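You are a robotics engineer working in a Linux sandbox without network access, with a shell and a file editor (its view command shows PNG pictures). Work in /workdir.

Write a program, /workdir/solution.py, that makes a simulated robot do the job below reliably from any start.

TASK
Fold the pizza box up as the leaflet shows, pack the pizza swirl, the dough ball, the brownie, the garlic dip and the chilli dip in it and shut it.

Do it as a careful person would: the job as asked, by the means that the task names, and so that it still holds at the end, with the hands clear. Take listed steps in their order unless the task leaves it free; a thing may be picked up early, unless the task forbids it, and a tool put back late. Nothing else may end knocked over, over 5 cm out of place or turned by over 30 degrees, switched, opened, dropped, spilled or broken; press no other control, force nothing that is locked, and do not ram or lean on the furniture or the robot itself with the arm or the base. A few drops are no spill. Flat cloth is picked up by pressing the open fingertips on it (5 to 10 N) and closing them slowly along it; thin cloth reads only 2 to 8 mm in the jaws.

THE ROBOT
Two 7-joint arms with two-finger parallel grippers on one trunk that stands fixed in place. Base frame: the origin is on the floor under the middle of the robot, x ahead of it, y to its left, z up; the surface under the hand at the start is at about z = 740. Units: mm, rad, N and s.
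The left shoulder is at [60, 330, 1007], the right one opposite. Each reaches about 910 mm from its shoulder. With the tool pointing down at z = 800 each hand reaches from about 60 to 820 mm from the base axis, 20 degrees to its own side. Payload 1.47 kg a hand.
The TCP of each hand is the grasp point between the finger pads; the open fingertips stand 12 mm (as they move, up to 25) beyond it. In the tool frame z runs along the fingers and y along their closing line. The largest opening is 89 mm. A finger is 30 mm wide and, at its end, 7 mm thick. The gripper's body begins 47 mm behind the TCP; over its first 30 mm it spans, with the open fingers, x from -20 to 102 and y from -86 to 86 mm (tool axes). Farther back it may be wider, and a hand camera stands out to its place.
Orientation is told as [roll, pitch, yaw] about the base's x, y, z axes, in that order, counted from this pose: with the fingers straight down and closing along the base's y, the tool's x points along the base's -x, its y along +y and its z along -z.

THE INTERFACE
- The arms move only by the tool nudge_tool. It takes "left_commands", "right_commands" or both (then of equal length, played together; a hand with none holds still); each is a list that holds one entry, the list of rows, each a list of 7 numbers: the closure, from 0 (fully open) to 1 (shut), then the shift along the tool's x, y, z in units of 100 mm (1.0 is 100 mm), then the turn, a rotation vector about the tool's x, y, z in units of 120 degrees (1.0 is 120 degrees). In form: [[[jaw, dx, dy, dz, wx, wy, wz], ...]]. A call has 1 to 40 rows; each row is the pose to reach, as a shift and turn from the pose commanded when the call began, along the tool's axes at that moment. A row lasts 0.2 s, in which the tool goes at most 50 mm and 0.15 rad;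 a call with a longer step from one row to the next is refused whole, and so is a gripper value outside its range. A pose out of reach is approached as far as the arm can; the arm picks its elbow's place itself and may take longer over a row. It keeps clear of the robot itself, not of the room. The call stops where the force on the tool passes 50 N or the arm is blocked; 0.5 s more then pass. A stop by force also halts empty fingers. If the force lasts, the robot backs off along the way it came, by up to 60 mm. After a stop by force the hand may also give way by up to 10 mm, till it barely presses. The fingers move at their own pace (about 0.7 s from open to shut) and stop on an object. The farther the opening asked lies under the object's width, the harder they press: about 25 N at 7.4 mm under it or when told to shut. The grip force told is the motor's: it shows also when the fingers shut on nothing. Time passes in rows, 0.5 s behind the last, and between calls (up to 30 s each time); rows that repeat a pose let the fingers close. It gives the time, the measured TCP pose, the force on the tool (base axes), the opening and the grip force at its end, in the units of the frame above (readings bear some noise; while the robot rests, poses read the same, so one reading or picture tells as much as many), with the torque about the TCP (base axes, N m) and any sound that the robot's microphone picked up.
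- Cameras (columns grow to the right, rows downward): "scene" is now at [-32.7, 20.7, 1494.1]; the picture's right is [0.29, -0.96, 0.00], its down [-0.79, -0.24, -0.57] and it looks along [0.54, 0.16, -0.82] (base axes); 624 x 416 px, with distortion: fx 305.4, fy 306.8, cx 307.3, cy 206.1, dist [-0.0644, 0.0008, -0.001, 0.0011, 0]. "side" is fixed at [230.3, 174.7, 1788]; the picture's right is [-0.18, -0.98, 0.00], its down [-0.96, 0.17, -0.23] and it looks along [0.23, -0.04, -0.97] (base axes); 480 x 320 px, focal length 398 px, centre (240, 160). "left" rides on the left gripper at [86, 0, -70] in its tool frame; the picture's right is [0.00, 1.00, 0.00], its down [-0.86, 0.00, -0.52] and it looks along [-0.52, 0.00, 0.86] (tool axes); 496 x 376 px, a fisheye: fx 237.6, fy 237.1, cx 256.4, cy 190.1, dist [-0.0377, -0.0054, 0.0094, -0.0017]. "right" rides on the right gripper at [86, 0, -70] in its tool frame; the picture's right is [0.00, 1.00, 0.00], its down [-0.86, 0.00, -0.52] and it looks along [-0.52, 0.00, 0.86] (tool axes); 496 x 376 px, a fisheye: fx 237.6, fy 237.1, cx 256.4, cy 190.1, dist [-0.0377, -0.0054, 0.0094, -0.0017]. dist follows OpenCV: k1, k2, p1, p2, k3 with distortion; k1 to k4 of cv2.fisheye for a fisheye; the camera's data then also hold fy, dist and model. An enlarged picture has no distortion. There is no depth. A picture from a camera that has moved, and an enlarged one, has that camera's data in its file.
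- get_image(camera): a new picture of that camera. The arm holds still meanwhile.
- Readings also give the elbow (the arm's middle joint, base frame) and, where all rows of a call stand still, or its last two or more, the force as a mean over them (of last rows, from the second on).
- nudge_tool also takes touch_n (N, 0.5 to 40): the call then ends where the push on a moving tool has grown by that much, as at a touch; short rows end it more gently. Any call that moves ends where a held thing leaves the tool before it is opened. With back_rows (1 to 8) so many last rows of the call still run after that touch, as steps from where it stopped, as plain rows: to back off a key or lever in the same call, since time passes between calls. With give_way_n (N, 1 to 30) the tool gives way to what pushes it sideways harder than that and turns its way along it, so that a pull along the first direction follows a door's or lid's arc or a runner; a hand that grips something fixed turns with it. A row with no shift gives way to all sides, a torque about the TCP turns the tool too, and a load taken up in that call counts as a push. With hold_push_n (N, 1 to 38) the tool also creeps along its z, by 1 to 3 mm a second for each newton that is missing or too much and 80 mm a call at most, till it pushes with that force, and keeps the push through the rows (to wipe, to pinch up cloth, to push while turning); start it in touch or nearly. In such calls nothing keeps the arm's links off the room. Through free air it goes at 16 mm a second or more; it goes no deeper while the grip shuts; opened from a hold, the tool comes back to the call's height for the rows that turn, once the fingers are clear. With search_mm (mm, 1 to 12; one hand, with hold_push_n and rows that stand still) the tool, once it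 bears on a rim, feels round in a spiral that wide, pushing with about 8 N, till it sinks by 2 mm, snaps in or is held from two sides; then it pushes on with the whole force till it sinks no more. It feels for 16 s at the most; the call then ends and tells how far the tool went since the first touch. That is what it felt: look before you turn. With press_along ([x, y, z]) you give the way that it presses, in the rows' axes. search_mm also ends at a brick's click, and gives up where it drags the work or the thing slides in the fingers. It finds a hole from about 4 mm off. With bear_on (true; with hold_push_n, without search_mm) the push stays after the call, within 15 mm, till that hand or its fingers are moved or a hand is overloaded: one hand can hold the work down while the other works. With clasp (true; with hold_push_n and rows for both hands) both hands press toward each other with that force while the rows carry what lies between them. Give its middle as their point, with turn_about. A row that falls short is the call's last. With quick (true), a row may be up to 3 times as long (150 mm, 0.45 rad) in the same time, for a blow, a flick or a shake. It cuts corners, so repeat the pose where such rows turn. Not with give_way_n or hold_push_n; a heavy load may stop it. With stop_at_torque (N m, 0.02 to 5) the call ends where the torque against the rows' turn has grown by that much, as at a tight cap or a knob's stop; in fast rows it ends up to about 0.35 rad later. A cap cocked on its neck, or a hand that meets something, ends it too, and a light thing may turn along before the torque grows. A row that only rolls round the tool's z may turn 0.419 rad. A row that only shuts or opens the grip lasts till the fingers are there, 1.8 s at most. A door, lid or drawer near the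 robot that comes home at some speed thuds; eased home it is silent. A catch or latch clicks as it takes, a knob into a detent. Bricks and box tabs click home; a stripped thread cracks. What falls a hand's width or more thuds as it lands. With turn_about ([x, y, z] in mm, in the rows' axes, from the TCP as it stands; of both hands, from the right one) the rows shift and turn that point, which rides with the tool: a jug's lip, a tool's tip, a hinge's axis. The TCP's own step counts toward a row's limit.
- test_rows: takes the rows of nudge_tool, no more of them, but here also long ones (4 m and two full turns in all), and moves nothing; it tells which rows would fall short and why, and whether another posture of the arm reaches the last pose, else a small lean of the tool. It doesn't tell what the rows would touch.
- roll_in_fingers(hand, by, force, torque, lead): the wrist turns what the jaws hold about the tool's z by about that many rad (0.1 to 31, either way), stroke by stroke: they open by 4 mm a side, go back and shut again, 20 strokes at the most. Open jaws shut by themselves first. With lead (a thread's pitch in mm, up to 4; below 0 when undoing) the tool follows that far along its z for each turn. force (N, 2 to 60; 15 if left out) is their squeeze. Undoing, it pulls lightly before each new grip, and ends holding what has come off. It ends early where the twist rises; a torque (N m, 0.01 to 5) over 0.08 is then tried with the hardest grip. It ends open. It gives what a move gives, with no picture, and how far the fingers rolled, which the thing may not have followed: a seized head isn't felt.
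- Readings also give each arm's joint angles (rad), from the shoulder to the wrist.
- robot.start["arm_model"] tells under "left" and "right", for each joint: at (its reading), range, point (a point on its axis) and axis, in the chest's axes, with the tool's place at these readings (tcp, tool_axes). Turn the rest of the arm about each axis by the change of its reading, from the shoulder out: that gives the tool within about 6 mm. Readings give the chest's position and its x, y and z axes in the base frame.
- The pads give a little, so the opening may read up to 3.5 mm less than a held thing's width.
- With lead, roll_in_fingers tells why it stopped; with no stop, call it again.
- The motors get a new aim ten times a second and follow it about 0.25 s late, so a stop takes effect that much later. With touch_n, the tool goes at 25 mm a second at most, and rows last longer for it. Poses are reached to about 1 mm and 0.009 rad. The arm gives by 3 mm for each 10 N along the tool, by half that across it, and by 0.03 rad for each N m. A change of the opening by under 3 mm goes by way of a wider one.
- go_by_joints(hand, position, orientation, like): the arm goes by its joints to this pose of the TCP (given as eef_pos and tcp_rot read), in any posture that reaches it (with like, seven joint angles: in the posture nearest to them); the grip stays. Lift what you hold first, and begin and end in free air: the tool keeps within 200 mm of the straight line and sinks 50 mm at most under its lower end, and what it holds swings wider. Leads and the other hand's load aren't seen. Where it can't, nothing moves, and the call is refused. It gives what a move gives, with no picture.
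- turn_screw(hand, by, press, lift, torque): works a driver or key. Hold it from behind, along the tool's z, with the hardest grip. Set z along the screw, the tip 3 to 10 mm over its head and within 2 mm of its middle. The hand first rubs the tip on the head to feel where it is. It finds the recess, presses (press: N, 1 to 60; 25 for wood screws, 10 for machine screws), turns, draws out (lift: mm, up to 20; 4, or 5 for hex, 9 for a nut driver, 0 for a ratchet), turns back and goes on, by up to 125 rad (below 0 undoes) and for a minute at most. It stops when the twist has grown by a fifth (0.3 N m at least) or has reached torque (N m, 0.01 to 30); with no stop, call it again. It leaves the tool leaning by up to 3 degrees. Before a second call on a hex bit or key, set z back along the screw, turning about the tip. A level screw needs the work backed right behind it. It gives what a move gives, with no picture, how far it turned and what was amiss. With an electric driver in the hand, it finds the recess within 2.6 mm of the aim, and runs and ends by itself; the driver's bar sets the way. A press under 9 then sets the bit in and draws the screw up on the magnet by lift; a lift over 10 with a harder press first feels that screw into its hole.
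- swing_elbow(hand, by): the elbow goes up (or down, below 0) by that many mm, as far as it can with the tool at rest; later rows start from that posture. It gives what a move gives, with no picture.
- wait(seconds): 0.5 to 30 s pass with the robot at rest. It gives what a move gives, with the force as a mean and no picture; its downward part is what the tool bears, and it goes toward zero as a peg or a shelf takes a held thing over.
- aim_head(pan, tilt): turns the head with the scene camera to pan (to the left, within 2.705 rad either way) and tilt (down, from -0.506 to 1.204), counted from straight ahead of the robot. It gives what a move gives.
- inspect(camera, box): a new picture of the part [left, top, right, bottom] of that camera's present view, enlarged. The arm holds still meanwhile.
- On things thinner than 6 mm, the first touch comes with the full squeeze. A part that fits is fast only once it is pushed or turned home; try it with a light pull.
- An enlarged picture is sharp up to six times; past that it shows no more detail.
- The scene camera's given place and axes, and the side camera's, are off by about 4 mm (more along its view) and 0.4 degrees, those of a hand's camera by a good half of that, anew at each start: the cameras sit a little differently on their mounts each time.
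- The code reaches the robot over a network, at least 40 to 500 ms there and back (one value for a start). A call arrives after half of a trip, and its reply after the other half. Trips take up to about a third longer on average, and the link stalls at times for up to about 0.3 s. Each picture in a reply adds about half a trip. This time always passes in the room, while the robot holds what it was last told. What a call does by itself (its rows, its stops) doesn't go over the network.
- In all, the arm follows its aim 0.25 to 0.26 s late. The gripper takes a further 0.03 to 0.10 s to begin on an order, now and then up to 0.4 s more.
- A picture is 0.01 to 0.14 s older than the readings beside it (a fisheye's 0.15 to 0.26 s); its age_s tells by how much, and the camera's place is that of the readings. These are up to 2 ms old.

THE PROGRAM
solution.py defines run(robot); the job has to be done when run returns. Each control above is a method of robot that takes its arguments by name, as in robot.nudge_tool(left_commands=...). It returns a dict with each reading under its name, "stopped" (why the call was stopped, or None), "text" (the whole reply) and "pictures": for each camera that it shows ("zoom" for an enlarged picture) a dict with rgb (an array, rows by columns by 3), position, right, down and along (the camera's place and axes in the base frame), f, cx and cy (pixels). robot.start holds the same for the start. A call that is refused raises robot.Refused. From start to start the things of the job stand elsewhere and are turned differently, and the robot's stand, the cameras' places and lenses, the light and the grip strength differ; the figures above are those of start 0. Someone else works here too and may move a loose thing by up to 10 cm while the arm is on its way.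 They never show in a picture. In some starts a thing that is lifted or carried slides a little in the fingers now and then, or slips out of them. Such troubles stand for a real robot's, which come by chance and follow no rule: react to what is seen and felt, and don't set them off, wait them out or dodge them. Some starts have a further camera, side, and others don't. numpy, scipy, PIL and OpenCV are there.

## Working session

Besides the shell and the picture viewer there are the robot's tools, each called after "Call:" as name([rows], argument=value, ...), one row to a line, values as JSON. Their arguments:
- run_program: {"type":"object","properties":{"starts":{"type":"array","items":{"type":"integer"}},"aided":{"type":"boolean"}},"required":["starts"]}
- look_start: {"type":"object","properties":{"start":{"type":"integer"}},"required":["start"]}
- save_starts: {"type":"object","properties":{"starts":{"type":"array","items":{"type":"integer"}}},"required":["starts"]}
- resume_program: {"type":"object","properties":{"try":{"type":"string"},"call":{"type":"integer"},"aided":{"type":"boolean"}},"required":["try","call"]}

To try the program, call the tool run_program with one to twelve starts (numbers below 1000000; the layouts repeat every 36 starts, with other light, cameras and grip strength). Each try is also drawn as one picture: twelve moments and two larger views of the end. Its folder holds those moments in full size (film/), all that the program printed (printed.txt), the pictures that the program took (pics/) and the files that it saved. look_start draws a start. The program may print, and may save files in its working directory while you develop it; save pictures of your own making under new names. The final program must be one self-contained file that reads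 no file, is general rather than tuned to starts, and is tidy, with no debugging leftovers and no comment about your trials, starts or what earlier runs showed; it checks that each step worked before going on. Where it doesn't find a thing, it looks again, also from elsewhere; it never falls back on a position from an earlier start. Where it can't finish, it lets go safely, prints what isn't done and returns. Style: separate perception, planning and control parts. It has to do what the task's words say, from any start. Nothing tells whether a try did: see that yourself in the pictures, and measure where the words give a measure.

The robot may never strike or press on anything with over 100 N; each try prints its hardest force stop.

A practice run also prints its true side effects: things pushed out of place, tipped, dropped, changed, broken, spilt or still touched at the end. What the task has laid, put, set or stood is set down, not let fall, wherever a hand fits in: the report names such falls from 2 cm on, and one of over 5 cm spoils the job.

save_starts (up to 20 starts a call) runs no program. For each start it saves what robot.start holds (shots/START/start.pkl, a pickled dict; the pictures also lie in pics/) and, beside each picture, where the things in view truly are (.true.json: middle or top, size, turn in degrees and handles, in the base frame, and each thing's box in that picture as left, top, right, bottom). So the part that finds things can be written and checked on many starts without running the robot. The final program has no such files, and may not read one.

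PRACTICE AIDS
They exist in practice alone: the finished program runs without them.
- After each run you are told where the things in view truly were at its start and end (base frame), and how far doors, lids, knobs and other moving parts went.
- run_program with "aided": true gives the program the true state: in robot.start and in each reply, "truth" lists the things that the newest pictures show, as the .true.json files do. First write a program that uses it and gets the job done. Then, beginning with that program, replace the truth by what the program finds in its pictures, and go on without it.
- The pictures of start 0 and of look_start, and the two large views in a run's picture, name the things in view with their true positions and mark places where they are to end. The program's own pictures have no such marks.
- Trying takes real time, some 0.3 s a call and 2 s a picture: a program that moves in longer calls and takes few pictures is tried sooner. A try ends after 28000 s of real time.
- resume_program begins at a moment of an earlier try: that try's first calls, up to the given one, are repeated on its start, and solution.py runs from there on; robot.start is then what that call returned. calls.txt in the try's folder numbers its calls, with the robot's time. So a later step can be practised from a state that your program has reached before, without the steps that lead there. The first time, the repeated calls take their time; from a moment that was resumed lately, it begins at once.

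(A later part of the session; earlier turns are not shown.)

```bash
cd /workdir; cat src/p2_plan.py
```

```text
# =============================================================================================
# Planning
# =============================================================================================

def pose(point, yaw, lean=(0, 0), opening=0.0, pad=0.0):
    """A hand's pose in the box frame, as one array that can be interpolated.

    `point` is the middle between the fingertips or, with `pad` at +-1, the end of one finger's pad.
    `lean` is a level vector: the way and the angle by which the back of the hand leans.
    """
    return np.r_[point, yaw, lean[:2], opening, pad].astype(float)


def pad_pose(point, out, yaw, lean, opening):
    """The pad of the finger on the side `out` ends at `point`, and the hand leans that way."""
    return pose(point, yaw, lean * out, opening, np.sign(out @ turn(Z, yaw) @ Y))


def changed(original, point=None, shift=(0, 0, 0), height=None, opening=None):
    new = original.copy()
    new[:3] = np.add(original[:3] if point is None else point, shift)
    new[2] = new[2] if height is None else height
    new[6] = new[6] if opening is None else opening
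    return new


def pose_to_tool(frame, p):
    rot = frame.axes @ turn(vec(-p[5], p[4], 0), 1) @ turn(Z, p[3]) @ TOOL_DOWN
    return frame.to_base(p[:3]) - rot @ vec(0, p[7] * p[6] / 2, finger_reach(p[6])), rot, p[6]


def tool_to_pose(frame, tcp, rot, opening, pad, yaw_near):
    back = -frame.axes.T @ rot[:, 2]
    lean = np.degrees(np.arccos(np.clip(back[2], -1, 1))) * unit(back[:2])
    upright = turn(vec(lean[1], -lean[0], 0), 1) @ frame.axes.T @ rot @ TOOL_DOWN
    point = frame.from_base(tcp + rot @ vec(0, pad * opening / 2, finger_reach(opening)))
    return pose(point, wrap(np.degrees(np.arctan2(upright[1, 0], upright[0, 0])), yaw_near), lean, opening, pad)


def body_of(p, part):
    """Where a point of the hand is, given in tool axes from between the fingertips."""
    return p[:3] + turn(vec(-p[5], p[4], 0), 1) @ turn(Z, p[3]) @ TOOL_DOWN @ (part - vec(0, p[7] * p[6] / 2, 0))


def line(a, b):
    return np.linspace(a, b, int(np.linalg.norm(np.subtract(a, b)) / 15) + 2)


def upright(angle):
    return Y * cos(angle) + Z * sin(angle)


# ---- Holding the card down -------------------------------------------------------------------

Hold = namedtuple("Hold", "hand spot force aside")

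BACK_HINGE = PANELS["back wall"].hinge
CLEAR_OF_LID = pose((0, -430, 190), -180, (0, -10))

FLOOR_BY_RIGHT = Hold("right", pose((-48, 0, CARD), 0, (-18, 0)), 32, pose((135, 0, 100), -90, opening=40))
FLOOR_BY_LEFT = Hold("left", pose((45, -50, CARD), -180, (18, 0)), 32, pose((-135, -50, 100), -90, opening=40))
TRAY_BY_RIGHT = Hold("right", pose((-10, -30, CARD), 0, (-15, -10)), 34, pose((135, -40, 95), -180))
TRAY_BY_LEFT = Hold("left", pose((0, 45, CARD), -180, (0, 18)), 24, pose((-60, -200, 130), -90))
LID_BY_LEFT = Hold("left", pose((0, -245, CARD), -180, (0, 30)), 35, CLEAR_OF_LID)


def lid_arc(angles):
    """The holding fingertips on the lid, when that and the back wall stand at these angles."""
    return [changed(LID_BY_LEFT.spot, BACK_HINGE + 148.5 * upright(180 - a) + 2 * upright(90 - a)) for a in angles]


# ---- Folding a panel that lies flat ----------------------------------------------------------

FOLD_OPENING = 40.0


class Crease:
    """How one hand folds a panel: the card springs back by about a third, so it is bent well past its place.

    It is kept at `over` for `seconds`, and has to stay at `least`.
    """

    def __init__(self, name, hold, yaw, over=90, seconds=0, least=0, depth=10, hinge=None, length=None, lean=20):
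        panel = PANELS[name]
        self.name, self.hold, self.hand, self.yaw = name, hold, OTHER[hold.hand], yaw
        self.over, self.seconds, self.least = over, seconds, least
        self.depth, self.lean, self.out = depth, lean, panel.out
        self.hinge = panel.hinge * (1, 1, 0) if hinge is None else vec(*hinge, 0)
        self.length = length or panel.length

    def along(self, angle):
        return self.out * cos(angle) + Z * sin(angle)

    def pad_at(self, point, lean=None):
        return pad_pose(point, self.out, self.yaw, self.lean if lean is None else lean, FOLD_OPENING)

    def beside(self, gap, height, lean=None):
        return self.pad_at(self.hinge + self.out * (self.length + gap) + height * Z, lean)

    def behind(self, angle):
        """The pad behind the panel when that stands at this angle."""
        lean = max(self.lean, min(20, angle / 7))
        contact = max(angle, 90 - lean)
        edge = self.hinge + CARD / 2 * Z + self.length * self.along(angle)
        return self.pad_at(edge - self.depth * self.along(contact) + CARD / 2 * self.along(contact - 90), lean)

    def sweep(self, start, end):
        return [self.behind(a) for a in np.linspace(start, end, int(abs(end - start) / 9) + 2)]


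FAR_SIDE = Crease("far side", FLOOR_BY_RIGHT, -90, over=154, seconds=10, least=50, depth=12)
NEAR_SIDE = Crease("near side", FLOOR_BY_LEFT, -90, over=154, seconds=10, least=50, depth=12, hinge=(-91.5, -50))
INNER_WALL = Crease("inner wall", TRAY_BY_RIGHT, -180, hinge=(0, 151), length=55.7)
BACK_WALL = Crease("back wall", TRAY_BY_LEFT, -180, over=110, depth=20, length=276, lean=45)
NEAR_WING = Crease("near wing", LID_BY_LEFT, -270, over=164, seconds=5, least=50, lean=13)
FAR_WING = Crease("far wing", LID_BY_LEFT, -270, over=164, seconds=5, least=50)
FLAP = Crease("flap", LID_BY_LEFT, -180, over=100, seconds=2, least=20)

EARS = {"near back ear": TRAY_BY_LEFT, "far back ear": TRAY_BY_LEFT,
        "far front ear": TRAY_BY_RIGHT, "near front ear": TRAY_BY_RIGHT}


def ear_path(name):
    """Shut fingers sweep an ear of a standing side wall far in: the way down to it, in, and out again."""
    side, end = 1 if "far" in name else -1, 1 if "front" in name else -1

    def behind(angle, gap=0.0, height=14):
        along, normal = vec(-side * sin(angle), end * cos(angle), 0), vec(side * cos(angle), end * sin(angle), 0)
        point = vec(92 * side, 93.3 * end, height) + 35 * along + normal * (gap + 1.5 + np.abs(normal) @ (15, 11, 0))
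        lean = 8 if name == "near front ear" else 10 * side * np.clip(angle / 90, 0, 1)
        return pose(point, -180 if end > 0 else 0, (lean, 8 * end))

    return ([behind(-50, 9, 85), behind(-50, 9)],
            [behind(a) for a in list(range(-45, 0, 15)) + list(range(0, 156, 5))],
            [behind(a) for a in range(155, 69, -10)] + [behind(70, 25), behind(70, 25, 85)])


# ---- The double front wall -------------------------------------------------------------------

def on_inner_wall(front, top, inner, distance):
    """A point of the inner wall's outer face, at these angles of the three creases."""
    total = front + top + inner
    return (PANELS["front wall"].hinge + 53 * upright(front) + 6.8 * upright(front + top)
            + distance * upright(total) + CARD / 2 * upright(total - 90))


def front_pose(point, opening, lean):
    return pad_pose(point, Y, -180, lean, opening)


def front_raise_path():
    """One pad goes under the lifted inner wall and creases the front wall upright: the way under, up and off."""
    under = [front_pose((0, 214, 7), 40, 20), front_pose((0, 196, 7), 40, 20)]
    up = [front_pose(on_inner_wall(a, 12, 22, 28), 40, 35 - a / 7) for a in range(10, 91, 10)]
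    away = [front_pose(on_inner_wall(a, 12, 22, 28), 40, 22) for a in range(90, 39, -10)]
    return under, up, away + [front_pose((0, 195, 78), 46, 25), front_pose((25, 220, 75), 46, 28)]


def front_roll_path():
    """The outer pad stays at the front wall while the inner fingertip rolls the inner wall over the ears."""
    def stage(front, top, inner, distance, lean, opening=None):
        tip = on_inner_wall(front, top, inner, distance) + 48 * X
        opening = opening or (97.5 - tip[1]) / cos(lean)
        return front_pose(tip + opening * upright(-lean), opening, lean)

    return ([front_pose((48, 220, 75), 46, 28), front_pose((48, 212, 46), 46, 30)]
            + [stage(a, 13, 10, 26, lean, 46) for a, lean in ((50, 48), (60, 55), (75, 55), (85, 55))],
            [stage(90, *s) for s in ((28, 17, 26, 55, 44), (40, 19, 26, 46, 42), (50, 20, 27, 38), (62, 21, 29, 30),
                                     (73, 22, 33, 22), (83, 25, 38, 14), (88, 32, 42, 8), (88, 47, 44, 3), (88, 66, 45, 0))])


FRONT_SQUEEZING = [front_pose((48, 98.5, 13), 33, 0), front_pose((48, 98.5, 15), 22, 0), front_pose((48, 98.5, 22), 6.5, 0)]
ROUND_FRONT_WALL = pose((48, 93.3, 22), -180, (15, 0), 6.5)
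ON_FRONT_WALL = pose((-52, 90, 57), -90, (-10, -18))


# ---- Packing ---------------------------------------------------------------------------------

SLOTS = {"brownie": (0, 32), "pizza swirl": (33, -35), "dough ball": (-33, -35),
         "garlic dip": (-52, 32), "chilli dip": (52, 32)}
CARRY_HEIGHT = 76.0
TRAY_WALLS = np.concatenate([line((-92, 92 * s, 0), (92, 92 * s, 0)) for s in (-1, 1)]
                            + [line((92 * s, -92, 0), (92 * s, 92, 0)) for s in (-1, 1)])

Grasp = namedtuple("Grasp", "yaw tilt width")


def gripping(point, yaw, tilt, opening):
    """A pose that is tilted about the line along which the fingers close."""
    return pose(point, yaw, tilt * turn(Z, yaw) @ X, opening)


def choose_grasp(name, sighting, shoulder, obstacles, wall):
    """A grasp from above, in base axes, within reach and clear of the wall and of these (point, radius) obstacles."""
    food, away = FOODS[name], sighting.point - shoulder
    natural = np.degrees(np.arctan2(away[1], away[0])) - 180
    turns = [(natural + a, food.length) for a in range(-130, 131, 10)]
    if name == "brownie":
        turns = [(wrap(sighting.yaw + a, natural), food.length if a % 180 else food.width) for a in range(0, 360, 90)]

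    def cost(grasp):
        p = gripping(sighting.point * (1, 1, 0), grasp.yaw, grasp.tilt, grasp.width + 20)
        fingers = [body_of(p, vec(x, s * (grasp.width / 2 + 16), 0)) for s in (-1, 1) for x in (-12, 12)]
        gap = min([np.linalg.norm((f - point)[:2]) - radius for f in fingers for point, radius in obstacles] + [15])
        to_wall = min(wall - body_of(p, part)[1] - radius for part, radius in HAND_PARTS)
        span = np.linalg.norm((body_of(p, WRIST) - shoulder)[:2])
        to_side = 70 - SLOTS[name][0] * np.sign(-grasp.tilt) - abs(grasp.tilt)
        lacking = sum(max(0, -room) for room in (to_wall - 8, REACH - 20 - span, span - NEAREST, to_side,
                                                 150 - abs(grasp.yaw - natural)))
        return 30 * lacking - 10 * gap + 0.2 * abs(grasp.yaw - natural) + 2 * abs(grasp.tilt)

    return min((Grasp(yaw, tilt, width) for yaw, width in turns for tilt in range(-36, 37, 4)), key=cost)


def fits_in_box(name, x, y, contents):
    """Whether a food that lies there is on the box's floor and leaves room for the lid's wings and flap."""
    radius = FOODS[name].length / 2
    return (max(abs(x), y, -y - 12) + radius < 82
            and all(np.hypot(x - u, y - v) > radius + FOODS[n].width / 2 - 9 for n, (u, v) in contents.items()))


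def choose_slot(name, contents):
    """The place nearest to the food's own slot at which it and the fingers keep clear of what is in the box."""
    radius = FOODS[name].length / 2
    x, y = np.mgrid[-52:53, -50:46]
    cost = 0.1 * np.hypot(x - SLOTS[name][0], y - SLOTS[name][1]) + 9 * np.maximum(abs(x) + radius - 76, 0)
    for other, (u, v) in contents.items():
        from_body = np.hypot(x - u, y - v) - radius
        from_fingers = np.hypot(np.maximum(abs(x - u) - 15, 0), np.maximum(abs(abs(y - v) - radius - 6) - 6, 0))
        cost += np.maximum(FOODS[other].width / 2 + 3 - np.minimum(from_body, from_fingers), 0)
    return vec(x.flat[np.argmin(cost)], y.flat[np.argmin(cost)])


# ---- Shutting --------------------------------------------------------------------------------

LID_HINGE = BACK_HINGE + 53 * Z
SHUT_HEIGHT = 56.0


def shut_fingers_on(point, normal, lean):
    """The right hand's shut fingers, leaning back, against a panel's face at `point`."""
    back, side = upright(90 + lean), upright(lean)
    stand_off = max(abs(half * side @ normal) - k * back @ normal for k, half in ((0, 6.5), (8.5, 13)))
    return pad_pose(point + normal * (CARD / 2 + stand_off), -Y, -180, lean, 0)


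def under_lid(angle):
    return shut_fingers_on(BACK_HINGE + 222 * upright(180 - angle), upright(270 - angle), min(60, 15 + 2 * angle))


def on_lid(slope, distance, opening, lean):
    """The right hand's upper finger on the lid; as it opens, the lower finger gets behind the back wall."""
    point, normal = LID_HINGE + distance * upright(slope), upright(slope + 90)
    if opening == 0:
        return shut_fingers_on(point, normal, lean)
    point = point + normal * (CARD / 2 + 7 * max(0, sin(slope - lean))) - opening * upright(lean)
    return pad_pose(point, -Y, -180, lean, opening)


def on_flap(slope, angle, distance, lean):
    """The left hand's lower pad on the flap."""
    point = LID_HINGE + 183.3 * upright(slope) + distance * upright(slope - angle)
    return front_pose(point + CARD / 2 * upright(slope - angle + 90), 30, lean)


def on_lid_end(height, opening, lean):
    """The left hand's upper fingertip on the lid, near the flap."""
    return front_pose(vec(0, 66, height) + opening * upright(-lean), opening, lean)


BEFORE_FRONT_WALL = pose((0, 120, 38), -180, (0, 60))
LID_LOWERING = [on_lid(*s) for s in ((78, 162, 0, 60), (65, 150, 0, 55), (55, 140, 0, 48), (47, 128, 20, 42),
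                                     (40, 105, 60, 34), (33, 82, 85, 28), (25, 71, 83, 37))]
OFF_LID = [pad_pose((0, -125, 45), -Y, -180, 37, 85), pad_pose((0, -220, 160), -Y, -180, 20, 85)]
FLAP_TUCKING = [on_flap(*s) for s in ((25, 70, 23, 50), (23, 90, 23, 50), (21, 110, 23, 55), (18, 124, 23, 60),
                                      (14, 125, 21, 60), (11, 123, 20, 60))]
LID_PRESSING = [on_lid_end(*s) for s in ((90, 27, 60), (83, 24, 60), (79, 28, 38), (76, 36, 20), (72, 52, 12))]


# ---- Where the box has to lie ----------------------------------------------------------------

Needs = namedtuple("Needs", "clear borne off_edge wrists hold")

TRAY = ["floor", "back wall", "lid", "flap", "far wing", "near wing"]
DRAG_SPOTS = {"left": pose((0, 122, CARD), -180, (0, 15)), "right": pose((0, -123, CARD), -180, (0, -8))}
PULL_GRIP = pose((0, 93.3, 22), -180, opening=5)


def needs_of(panels, hold, poses, clear=(), borne=(), off_edge=()):
    """What a step asks of the box's place.

    These `panels` and the `clear` points keep off other things, the `borne` points lie over the table,
    the `off_edge` points lie well on or well off it, and the hands reach these `poses` and can press for the `hold`.
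    """
    rim = np.concatenate([PANELS[name].rim + 4 * PANELS[name].normal for name in panels])
    rim = np.r_[rim[flat_depth(Frame(), rim) < 0][::6], line((-100, 105, 0), (100, 105, 0))]
    wrists = {hand: np.array([body_of(p, WRIST) for p in poses.get(hand, []) + [hold.spot] * (hand == hold.hand)])
              for hand in HANDS}
    borne = np.vstack([(-60, 90, 0), (-60, -90, 0), hold.spot[:3] - 20 * X, *borne])
    return Needs(np.vstack([rim, *clear]), borne, np.reshape(off_edge, (-1, 3)), wrists, hold)


def crease_needs(crease, panels, room, breadth=45):
    """For folding a panel: the hand wants `room` beyond its edge, over this `breadth` to either side."""
    edge, across = crease.hinge + crease.length * crease.out, np.cross(Z, crease.out)
    beyond = edge + room * crease.out
    return needs_of(panels, crease.hold, {crease.hand: [crease.beside(9, 5), crease.behind(crease.over)]},
                    [line(beyond - breadth * across, beyond + breadth * across)],
                    off_edge=line(edge - 15 * across, edge + 15 * across))


def ear_needs(name):
    hold, (down, inward, _) = EARS[name], ear_path(name)
    around = [down[1][:3] + 40 * turn(Z, a) @ X for a in range(0, 360, 45)] + [body_of(down[1], 70 * X)]
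    return needs_of(PANELS, hold, {OTHER[hold.hand]: down + inward[::6]}, around)


def front_needs():
    catch, roll = front_roll_path()
    return needs_of(PANELS, TRAY_BY_RIGHT, {"left": [INNER_WALL.beside(9, 5)] + catch + roll[::2], "right": [ON_FRONT_WALL]},
                    [line((-25, 235, 0), (25, 235, 0))], [ON_FRONT_WALL[:3] - 15 * X])


def packing_needs():
    over_near_slot = pose((-52, 32, 0), -180, (-15, 0))
    return needs_of(TRAY, TRAY_BY_LEFT, {"left": FLAP_TUCKING + [BEFORE_FRONT_WALL, over_near_slot],
                                         "right": LID_LOWERING + [under_lid(20), under_lid(90)]},
                    [line((-40, 150, 0), (40, 150, 0))], [(-100, 96, 0), (-100, -96, 0)])


def leeway(room, arms, needs, origins, yaw, misses):
    """For boxes at these origins, the least room in mm that any of the needs has to spare.

    Each of the `misses`, poses that a hand has failed to reach, asks for more to spare in reach.
    """
    def at(points):
        return origins[:, None] + points @ turn(Z, yaw).T

    from_edge = room.inland(at(needs.off_edge))
    spare = [room.clearance(at(needs.clear)), room.inland(at(needs.borne)), np.maximum(from_edge - 22, -10 - from_edge)]
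    lever = np.linalg.norm((at(needs.hold.spot[:3]) - arms[needs.hold.hand].shoulder)[..., :2], axis=-1)
    spare.append(0.3 * (FIRM_REACH - lever))
    for hand, wrists in needs.wrists.items():
        wrists = at(wrists)
        own, other = (np.linalg.norm((wrists - arms[h].shoulder)[..., :2], axis=-1) for h in (hand, OTHER[hand]))
        reach = np.min([REACH - own, own - NEAREST, other - 185, wrists[..., 0] - 155], 0)
        spare += [(reach - 50 * misses) / (1 + misses), room.wall - 72 - wrists[..., 1]]
    return np.concatenate(spare, axis=1).min(1, initial=3 * (16 - abs(yaw)))


def choose_place(room, arms, needs, now, misses):
    """The place that serves the longest run of steps with these needs, with the most to spare."""
    origins = table_grid(np.arange(300, 660, 5.0), np.arange(-20, 340, 5.0), 0).reshape(-1, 3)
    yaws = np.arange(-12, 13, 4)
    score = -0.1 * yaws[:, None] ** 2 - 0.03 * np.linalg.norm(origins - now.origin, axis=1)
    score += 0.3 * np.minimum(room.inland(origins) - 160, 0)
    serves = np.ones(score.shape, bool)
    for need in needs:
        spare = np.array([leeway(room, arms, need, origins, yaw, misses) for yaw in yaws])
        serves &= spare > min(1, spare.max() - 4)
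        if not serves.any():
            break
        score += serves * (200 + np.minimum(spare, 15))
    i, j = np.unravel_index(np.argmax(score), score.shape)
    return Frame(*origins[j, :2], yaws[i])


def cloth_on_lid(room):
    """The points, in the box frame, of what lies on the lid's end where it reaches deepest in; or None."""
    points = room.on_blank[room.on_blank[:, 1] < -230]
    if len(points) < 6:
        return None
    deepest = points[np.argmax(flat_depth(Frame(), points + TABLE_Z * Z))]
    return points[np.abs(points[:, 0] - deepest[0]) < 60]


def gathering(cloth):
    """The outer finger stands in the cloth while the inner one sweeps it together along the card."""
    x = cloth[:, 0].mean()
    y = cloth[np.argsort(np.abs(cloth[:, 0] - x))[:len(cloth) // 2], 1].max() + 14
    opening = np.clip(y + 392, 45, 85)
    return [pad_pose((x, y - opening + gap, CARD + 0.5), Y, -180, 8, gap) for gap in (opening, 0)]


def room_ahead(room, frame):
    """How far the flat blank can slide toward its front end."""
    rim = np.concatenate([panel.rim[panel.normal[:, 1] > 0.5] for panel in PANELS.values()])
    rim = rim[rim[:, 1] > 0]
    return next((ahead for ahead in range(10, 80, 2) if room.clearance(frame.to_base(rim + ahead * Y)).min() < 14), 80)


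def slide_path(grip, frame, goal, overshoot=0.0):
    """The poses of a hand that stays on its spot of the box while the box goes to the goal, and `overshoot` mm on."""
    path, gap = [], frame.gap(goal)
    for share in np.linspace(0, 1 + overshoot / gap, int(gap / 20) + 2)[1:]:
        swing = share * wrap(goal.yaw - frame.yaw)
        stage = Frame(frame.x + share * (goal.x - frame.x), frame.y + share * (goal.y - frame.y), frame.yaw + swing)
        path.append(pose(frame.from_base(stage.to_base(grip[:3])), grip[3] + swing, turn(Z, swing)[:2, :2] @ grip[4:6], grip[6]))
    return path
```

```bash
cd /workdir; cat src/p3_ctl.py
```

```text
# =============================================================================================
# Control
# =============================================================================================

class Hands:
    """Moves the arms through poses given in the box frame, and does the moves that go by feel."""

    def __init__(self, robot, arms, eyes):
        self.robot, self.arms, self.eyes = robot, arms, eyes
        self.reading = robot.start
        self.aim = {hand: (*tool_pose(self.reading, hand), self.opening(hand)) for hand in HANDS}
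        self.pressing, self.carrying, self.clicks, self.misses = {}, False, 0, 0

    # ---- Readings ----

    def opening(self, hand):
        return float(np.clip(self.reading[f"{hand}_width"], 0, FULL_OPENING))

    def force(self, hand, mean=False):
        force = (mean and self.reading.get(f"{hand}_mean force")) or self.reading[f"{hand}_contact_force"]
        return vec(*force) @ self.eyes.frame.axes

    def free(self):
        return [hand for hand in HANDS if hand not in self.pressing]

    def give(self, hand):
        axes = self.eyes.frame.axes
        return axes.T @ self.arms[hand].give(self.reading[f"{hand}_joint angles"]) @ axes

    def as_pose(self, hand, tool, pad):
        joints, arm, frame = self.reading[f"{hand}_joint angles"], self.arms[hand], self.eyes.frame
        axes, points, _ = arm.chain(joints)
        away = points[5] - arm.shoulder
        twist = -joints[6] * np.sign(axes[6] @ tool[1][:, 2])
        return tool_to_pose(frame, *tool, pad, np.degrees(np.arctan2(away[1], away[0]) + twist) - 180 - frame.yaw)

    def aimed(self, hand, pad=0.0):
        return self.as_pose(hand, self.aim[hand], pad)

    def measured(self, hand, pad=0.0):
        return self.as_pose(hand, (*tool_pose(self.reading, hand), self.opening(hand)), pad)

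    # ---- Plain moves ----

    def rows(self, paths, step):
        """Cuts the hands' paths, played together, into rows of (tcp, rotation, opening)."""
        frame = self.eyes.frame
        last = {hand: self.aimed(hand, path[0][7]) for hand, path in paths.items()}
        rows = []
        for i in range(max(map(len, paths.values()))):
            goal = {hand: path[min(i, len(path) - 1)] for hand, path in paths.items()}
            changes = [goal[hand] - last[hand] for hand in paths]
            count = int(np.ceil(max(max(np.linalg.norm(d[:3]) / step, abs(d[6]) / max(step, 8),
                                        (abs(d[3]) + np.hypot(*d[4:6])) / 7.5, 0.1) for d in changes)))
            rows += [{hand: pose_to_tool(frame, last[hand] + (goal[hand] - last[hand]) * k / count) for hand in paths}
                     for k in range(1, count + 1)]
            last = goal
        return rows

    def send(self, rows, **options):
        commands = {}
        for hand in rows[0]:
            tcp, rot, _ = self.aim[hand]
            commands[f"{hand}_commands"] = [[
                [float(np.clip(1 - opening / FULL_OPENING, 0, 1)), *((p - tcp) @ rot / 100).tolist(),
                 *(Rotation.from_matrix(rot.T @ r).as_rotvec() / np.radians(120)).tolist()]
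                for p, r, opening in (row[hand] for row in rows)]]
        self.reading = self.eyes.reading = self.robot.nudge_tool(**commands, **options)
        self.clicks += sum(text.count("click") for text in self.reading["text"].split("\n") if text.startswith("heard"))
        self.aim.update(rows[-1])
        stopped = self.reading["stopped"]
        if stopped and "left the tool" in stopped:
            for hand in self.pressing.keys() - rows[0].keys():
                load = self.pressing[hand]
                self.take_aim(hand, loaded=True)
                self.press(hand, 0.6 * load)
                self.press(hand, load)
        return stopped

    def take_aim(self, hand, loaded=False):
        """Sets the hand's aim from its reading, where the robot has changed it or the two have drifted apart."""
        tcp, rot = tool_pose(self.reading, hand)
        if loaded:
            tcp = tcp - self.eyes.frame.axes @ self.give(hand) @ self.force(hand)
        self.aim[hand] = (tcp, rot, self.aim[hand][2])

    def move(self, step=40.0, rest=0, touch=None, **paths):
        """Plays paths (left=[poses], right=[poses]) at `step` mm a row, then `rest` still rows.

        With `touch` (N) the move ends where the hand meets something; the result tells whether it did.
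        """
        rows = self.rows(paths, step)
        rows += rows[-1:] * rest
        while rows:
            count = next((i for i, row in enumerate(rows) if i == 40 or any(
                np.trace(self.aim[h][1].T @ row[h][1]) < -0.7 for h in paths)), len(rows))
            stopped = self.send(rows[:count], **({"touch_n": touch} if touch else {}))
            if stopped:
                row = re.search(r"row (\d+)", stopped)
                count = min(int(row.group(1)), count) if row else count
                self.aim.update(rows[count - 1])
                touched = "as much as was asked" in stopped
                for hand in paths:
                    self.take_aim(hand, loaded=touched)
                if touched:
                    return True
                if "left the tool" not in stopped:
                    raise Trouble(stopped)
                if self.carrying:
                    self.carrying = False
                    raise Trouble("it has slipped out of the fingers")
                if count < len(rows):
                    self.move(step=step, **{h: [self.as_pose(h, rows[count - 1][h], 0)] for h in paths})
            else:
                self.check_arrival(paths)
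            rows = rows[count:]
        return False

    def check_arrival(self, hands):
        for hand in hands:
            tcp, rot = tool_pose(self.reading, hand)
            miss, load = np.linalg.norm(tcp - self.aim[hand][0]), np.linalg.norm(self.force(hand))
            short = re.search(f"{hand} hand out of reach.*", self.reading["text"])
            if short and miss > 4 + load:
                self.misses += 1
                self.take_aim(hand)
                raise OutOfReach(short.group(0))
            if load < 1.6 and (miss > 1.5 or Rotation.from_matrix(rot.T @ self.aim[hand][1]).magnitude() > 0.015):
                self.take_aim(hand)

    def wait(self, seconds):
        self.reading = self.eyes.reading = self.robot.wait(seconds=seconds)

    def mind_elbows(self):
        """Swings up the elbow of a free arm that has drifted sideways, and takes the left one in from the wall."""
        for hand in self.free():
            if not -110 < self.elbow_offset(hand) < 70:
                self.reading = self.eyes.reading = self.robot.swing_elbow(hand=hand, by=200)
                self.take_aim(hand)
        room, arm = self.eyes.room, self.arms["left"]
        while (room and room.wall - self.reading["left_elbow"][1] < 260 and self.elbow_offset("left") > -50
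               and self.measured("left")[2] > 65):
            before, (tcp, rot, _) = self.reading["left_elbow"][1], self.aim["left"]
            with suppress(self.robot.Refused):
                self.reading = self.eyes.reading = self.robot.go_by_joints(
                    hand="left", position=tcp.tolist(), orientation=Rotation.from_matrix(rot @ TOOL_DOWN).as_euler("xyz").tolist(),
                    like=arm.with_elbow_shifted(self.reading["left_joint angles"], -40).tolist())
                self.take_aim("left")
            if self.reading["left_elbow"][1] > before - 8:
                break

    def elbow_offset(self, hand):
        """How far the elbow stands to the left of the upright plane through shoulder and wrist."""
        arm = self.arms[hand]
        points = arm.chain(self.reading[f"{hand}_joint angles"])[1] - arm.shoulder
        return points[3] @ unit(np.cross(Z, points[5]))

    def travel(self, height=90.0, **goals):
        """Goes up to a safe height, across, and down to the goals."""
        paths = {}
        for hand, goal in goals.items():
            start = self.aimed(hand, goal[7])
            paths[hand] = [changed(start, height=max(start[2], height)), changed(goal, height=max(goal[2], height)), goal]
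        self.move(**paths)
        if goals.get("left", Z)[2] > 65:
            self.mind_elbows()

    # ---- Moves by feel ----

    def push(self, hand, path, direction, force, rest, **options):
        """Plays a path while the tool creeps along `direction` so as to keep pushing with `force`."""
        rows = self.rows({hand: path}, 20)
        along = self.eyes.frame.axes @ direction @ self.aim[hand][1]
        stopped = self.send(rows + rows[-1:] * rest, hold_push_n=float(force), press_along=along.tolist(), **options)
        self.take_aim(hand, loaded=not stopped)
        if stopped and "left the tool" not in stopped:
            raise Trouble(stopped)

    def touch_down(self, hand, spot):
        self.move(**{hand: [changed(spot, shift=8 * Z)]})
        self.pressing[hand] = 3 * Z
        if not self.move(step=2, touch=3, **{hand: [changed(spot, shift=-7 * Z)]}):
            raise Trouble("the fingertips found nothing to press on")

    def bear(self, hand, load):
        """Makes the fingertips bear `load`: the aim goes as far past what they touch as the arm yields."""
        missing = load * min(1, MOST_YIELD / np.linalg.norm(self.give(hand) @ load)) - self.force(hand, mean=True)
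        if np.linalg.norm(missing) > 2.5:
            self.move(step=5, rest=3, **{hand: [changed(self.aimed(hand), shift=-self.give(hand) @ missing)]})

    def press(self, hand, load):
        self.pressing[hand] = load
        self.bear(hand, load)

    def hold_down(self, hand, spot, load):
        if hand not in self.pressing:
            self.touch_down(hand, spot)
            self.press(hand, 0.6 * load)
        self.press(hand, load)
        self.press(hand, load)

    def let_go(self, *hands):
        """Takes the push off along the way that the arm has yielded, so that the card stays put."""
        spots = {hand: changed(self.aimed(hand), self.measured(hand)[:3]) for hand in hands if hand in self.pressing}
        self.pressing = {hand: load for hand, load in self.pressing.items() if hand not in hands}
        if spots:
            self.move(step=6, **{hand: [spot, changed(spot, shift=9 * Z)] for hand, spot in spots.items()})

    def back_out(self, hand):
        """Draws a hand out of whatever it was doing: back along its fingers, then up."""
        now = self.measured(hand)
        if now[2] < 95:
            loose = changed(now, opening=now[6] + 12 * (2 < now[6] < 70))
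            back = changed(loose, body_of(loose, -30 * Z))
            with suppress(OutOfReach):
                self.move(step=10, **{hand: [loose, back, changed(back, height=max(back[2], 110))]})

    def drag(self, goal, hands=HANDS, force=13):
        """Slides the flat card to `goal` under the fingertips."""
        frame, spots, paths = self.eyes.frame, {hand: DRAG_SPOTS[hand] for hand in hands}, {}
        self.move(**{hand: [changed(spot, shift=20 * Z)] for hand, spot in spots.items()})
        for hand, spot in spots.items():
            self.touch_down(hand, spot)
        for hand, spot in spots.items():
            path = slide_path(spot, frame, goal, 5 + 0.05 * frame.gap(goal))
            push = self.give(hand) @ (force * Z)
            pull = self.give(hand) @ (0.3 * force * unit(path[-1][:3] - spot[:3]))
            paths[hand] = [changed(spot, shift=-push)] * 2 + [changed(p, shift=pull - push) for p in path]
        self.move(step=8, rest=1, **paths)
        self.let_go(*hands)
        self.move(**{hand: [changed(self.aimed(hand), height=100)] for hand in hands})

    def pull(self, goal):
        """Slides the box to `goal` by its front wall."""
        self.move(step=15, left=[changed(PULL_GRIP, opening=36)])
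        self.move(step=8, rest=2, left=[PULL_GRIP])
        path = slide_path(PULL_GRIP, self.eyes.frame, goal)
        self.move(step=8, rest=1, left=path)
        self.move(step=15, left=[changed(path[-1], opening=36), changed(path[-1], height=100, opening=36)])

    def lift_edge(self, crease, angles, force, overhangs):
        """Lifts a panel off the table by friction: a pad presses on its cut edge and follows its arc.

        Gives the last angle at which the edge was on the pad, or None if no edge was met.
        """
        hand, out, length = crease.hand, crease.out, crease.length
        start = crease.beside(6, -1.5, 15) if overhangs else crease.beside(6, 0.7, 6)
        self.travel(**{hand: changed(start, shift=2 * out + 9 * Z)})
        self.move(step=3, rest=2, **{hand: [changed(start, shift=-self.give(hand) @ (3 * Z))]})
        for _ in range(0 if overhangs else 2):
            self.bear(hand, 3 * Z)
        creep = unit(np.minimum(-self.give(hand) @ out, vec(np.inf, np.inf, 0)))
        self.push(hand, [self.aimed(hand, start[7])], creep, -creep @ (force * out + 0.45 * force * Z), 11)
        flat = self.measured(hand, start[7])[:3]
        short = (flat - crease.hinge) @ out - length
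        if short > 6:
            raise Trouble(f"the pad does not get to the {crease.name}'s edge")
        if short < -8 or self.force(hand) @ out < 0.4 * force:
            return None

        def arc(goal):
            """The pad's place and the panel's angle now, and the way from there to the angle `goal`."""
            point = self.measured(hand, start[7])[:3]
            arm = point - flat + length * out
            now = np.degrees(np.arctan2(arm[2], arm @ out))
            return now, [(s, point + length * (crease.along(now + (goal - now) * s) - crease.along(now)))
                         for s in (0.25, 0.5, 0.75, 1)]

        for before, angle in zip((0, *angles), angles):
            now, way = arc(angle)
            load = force * crease.along(angle) - min(250, 14 * angle) / length * crease.along(angle + 90)
            self.take_aim(hand)
            spring = self.give(hand) @ (self.force(hand) - load)
            self.push(hand, [changed(start, p + spring * s) for s, p in way], -crease.along((angle + now) / 2), force, 2)
            if self.force(hand) @ crease.along(angle) < 0.3 * force:
                return before
        spring = self.give(hand) @ self.force(hand)
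        path = [changed(start, p - (1 - s) * spring) for s, p in arc(angles[-1] - 22)[1]]
        self.move(**{hand: path + [changed(path[-1], shift=15 * out)]})
        return angles[-1]

    def bend_over(self, crease, angle):
        """Gets a pad under a lifted panel, bends it to `angle` and keeps it there. Gives its resistance."""
        hand, end = crease.hand, crease.behind(angle)
        self.move(step=8, **{hand: [crease.beside(9, 5)]})
        self.move(step=8, rest=2, **{hand: [crease.beside(-4, 5)] + crease.sweep(30, angle)})
        for _ in range(round(crease.seconds / 1.7)):
            miss = (end - self.measured(hand, end[7]))[:3] * (np.linalg.norm(self.force(hand)) < 18)
            miss *= 0.8 * min(1, 6 / max(np.linalg.norm(miss), 0.1))
            self.move(rest=5, **{hand: [changed(self.aimed(hand, end[7]), shift=miss)]})
        resistance = self.force(hand, mean=True) @ crease.along(angle - 90)
        clear = crease.hinge + 35 * crease.out
        self.move(step=15, **{hand: crease.sweep(angle, 70) + [crease.pad_at(clear + 45 * Z), crease.pad_at(clear + 90 * Z, 12)]})
        return resistance

    def set_down(self):
        """Lowers what the left hand carries till it stands, lets go of it and rises."""
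        self.move(step=3, touch=2, left=[changed(self.aimed("left"), height=1)])
        self.carrying = False
        down = self.measured("left")
        print('     down', down[:3].round(1), self.force('left').round(1))
        self.move(step=3, rest=2, left=[changed(down, shift=0.5 * Z, opening=down[6] + 8)])
        self.move(step=15, left=[changed(self.aimed("left"), height=CARRY_HEIGHT)])
```

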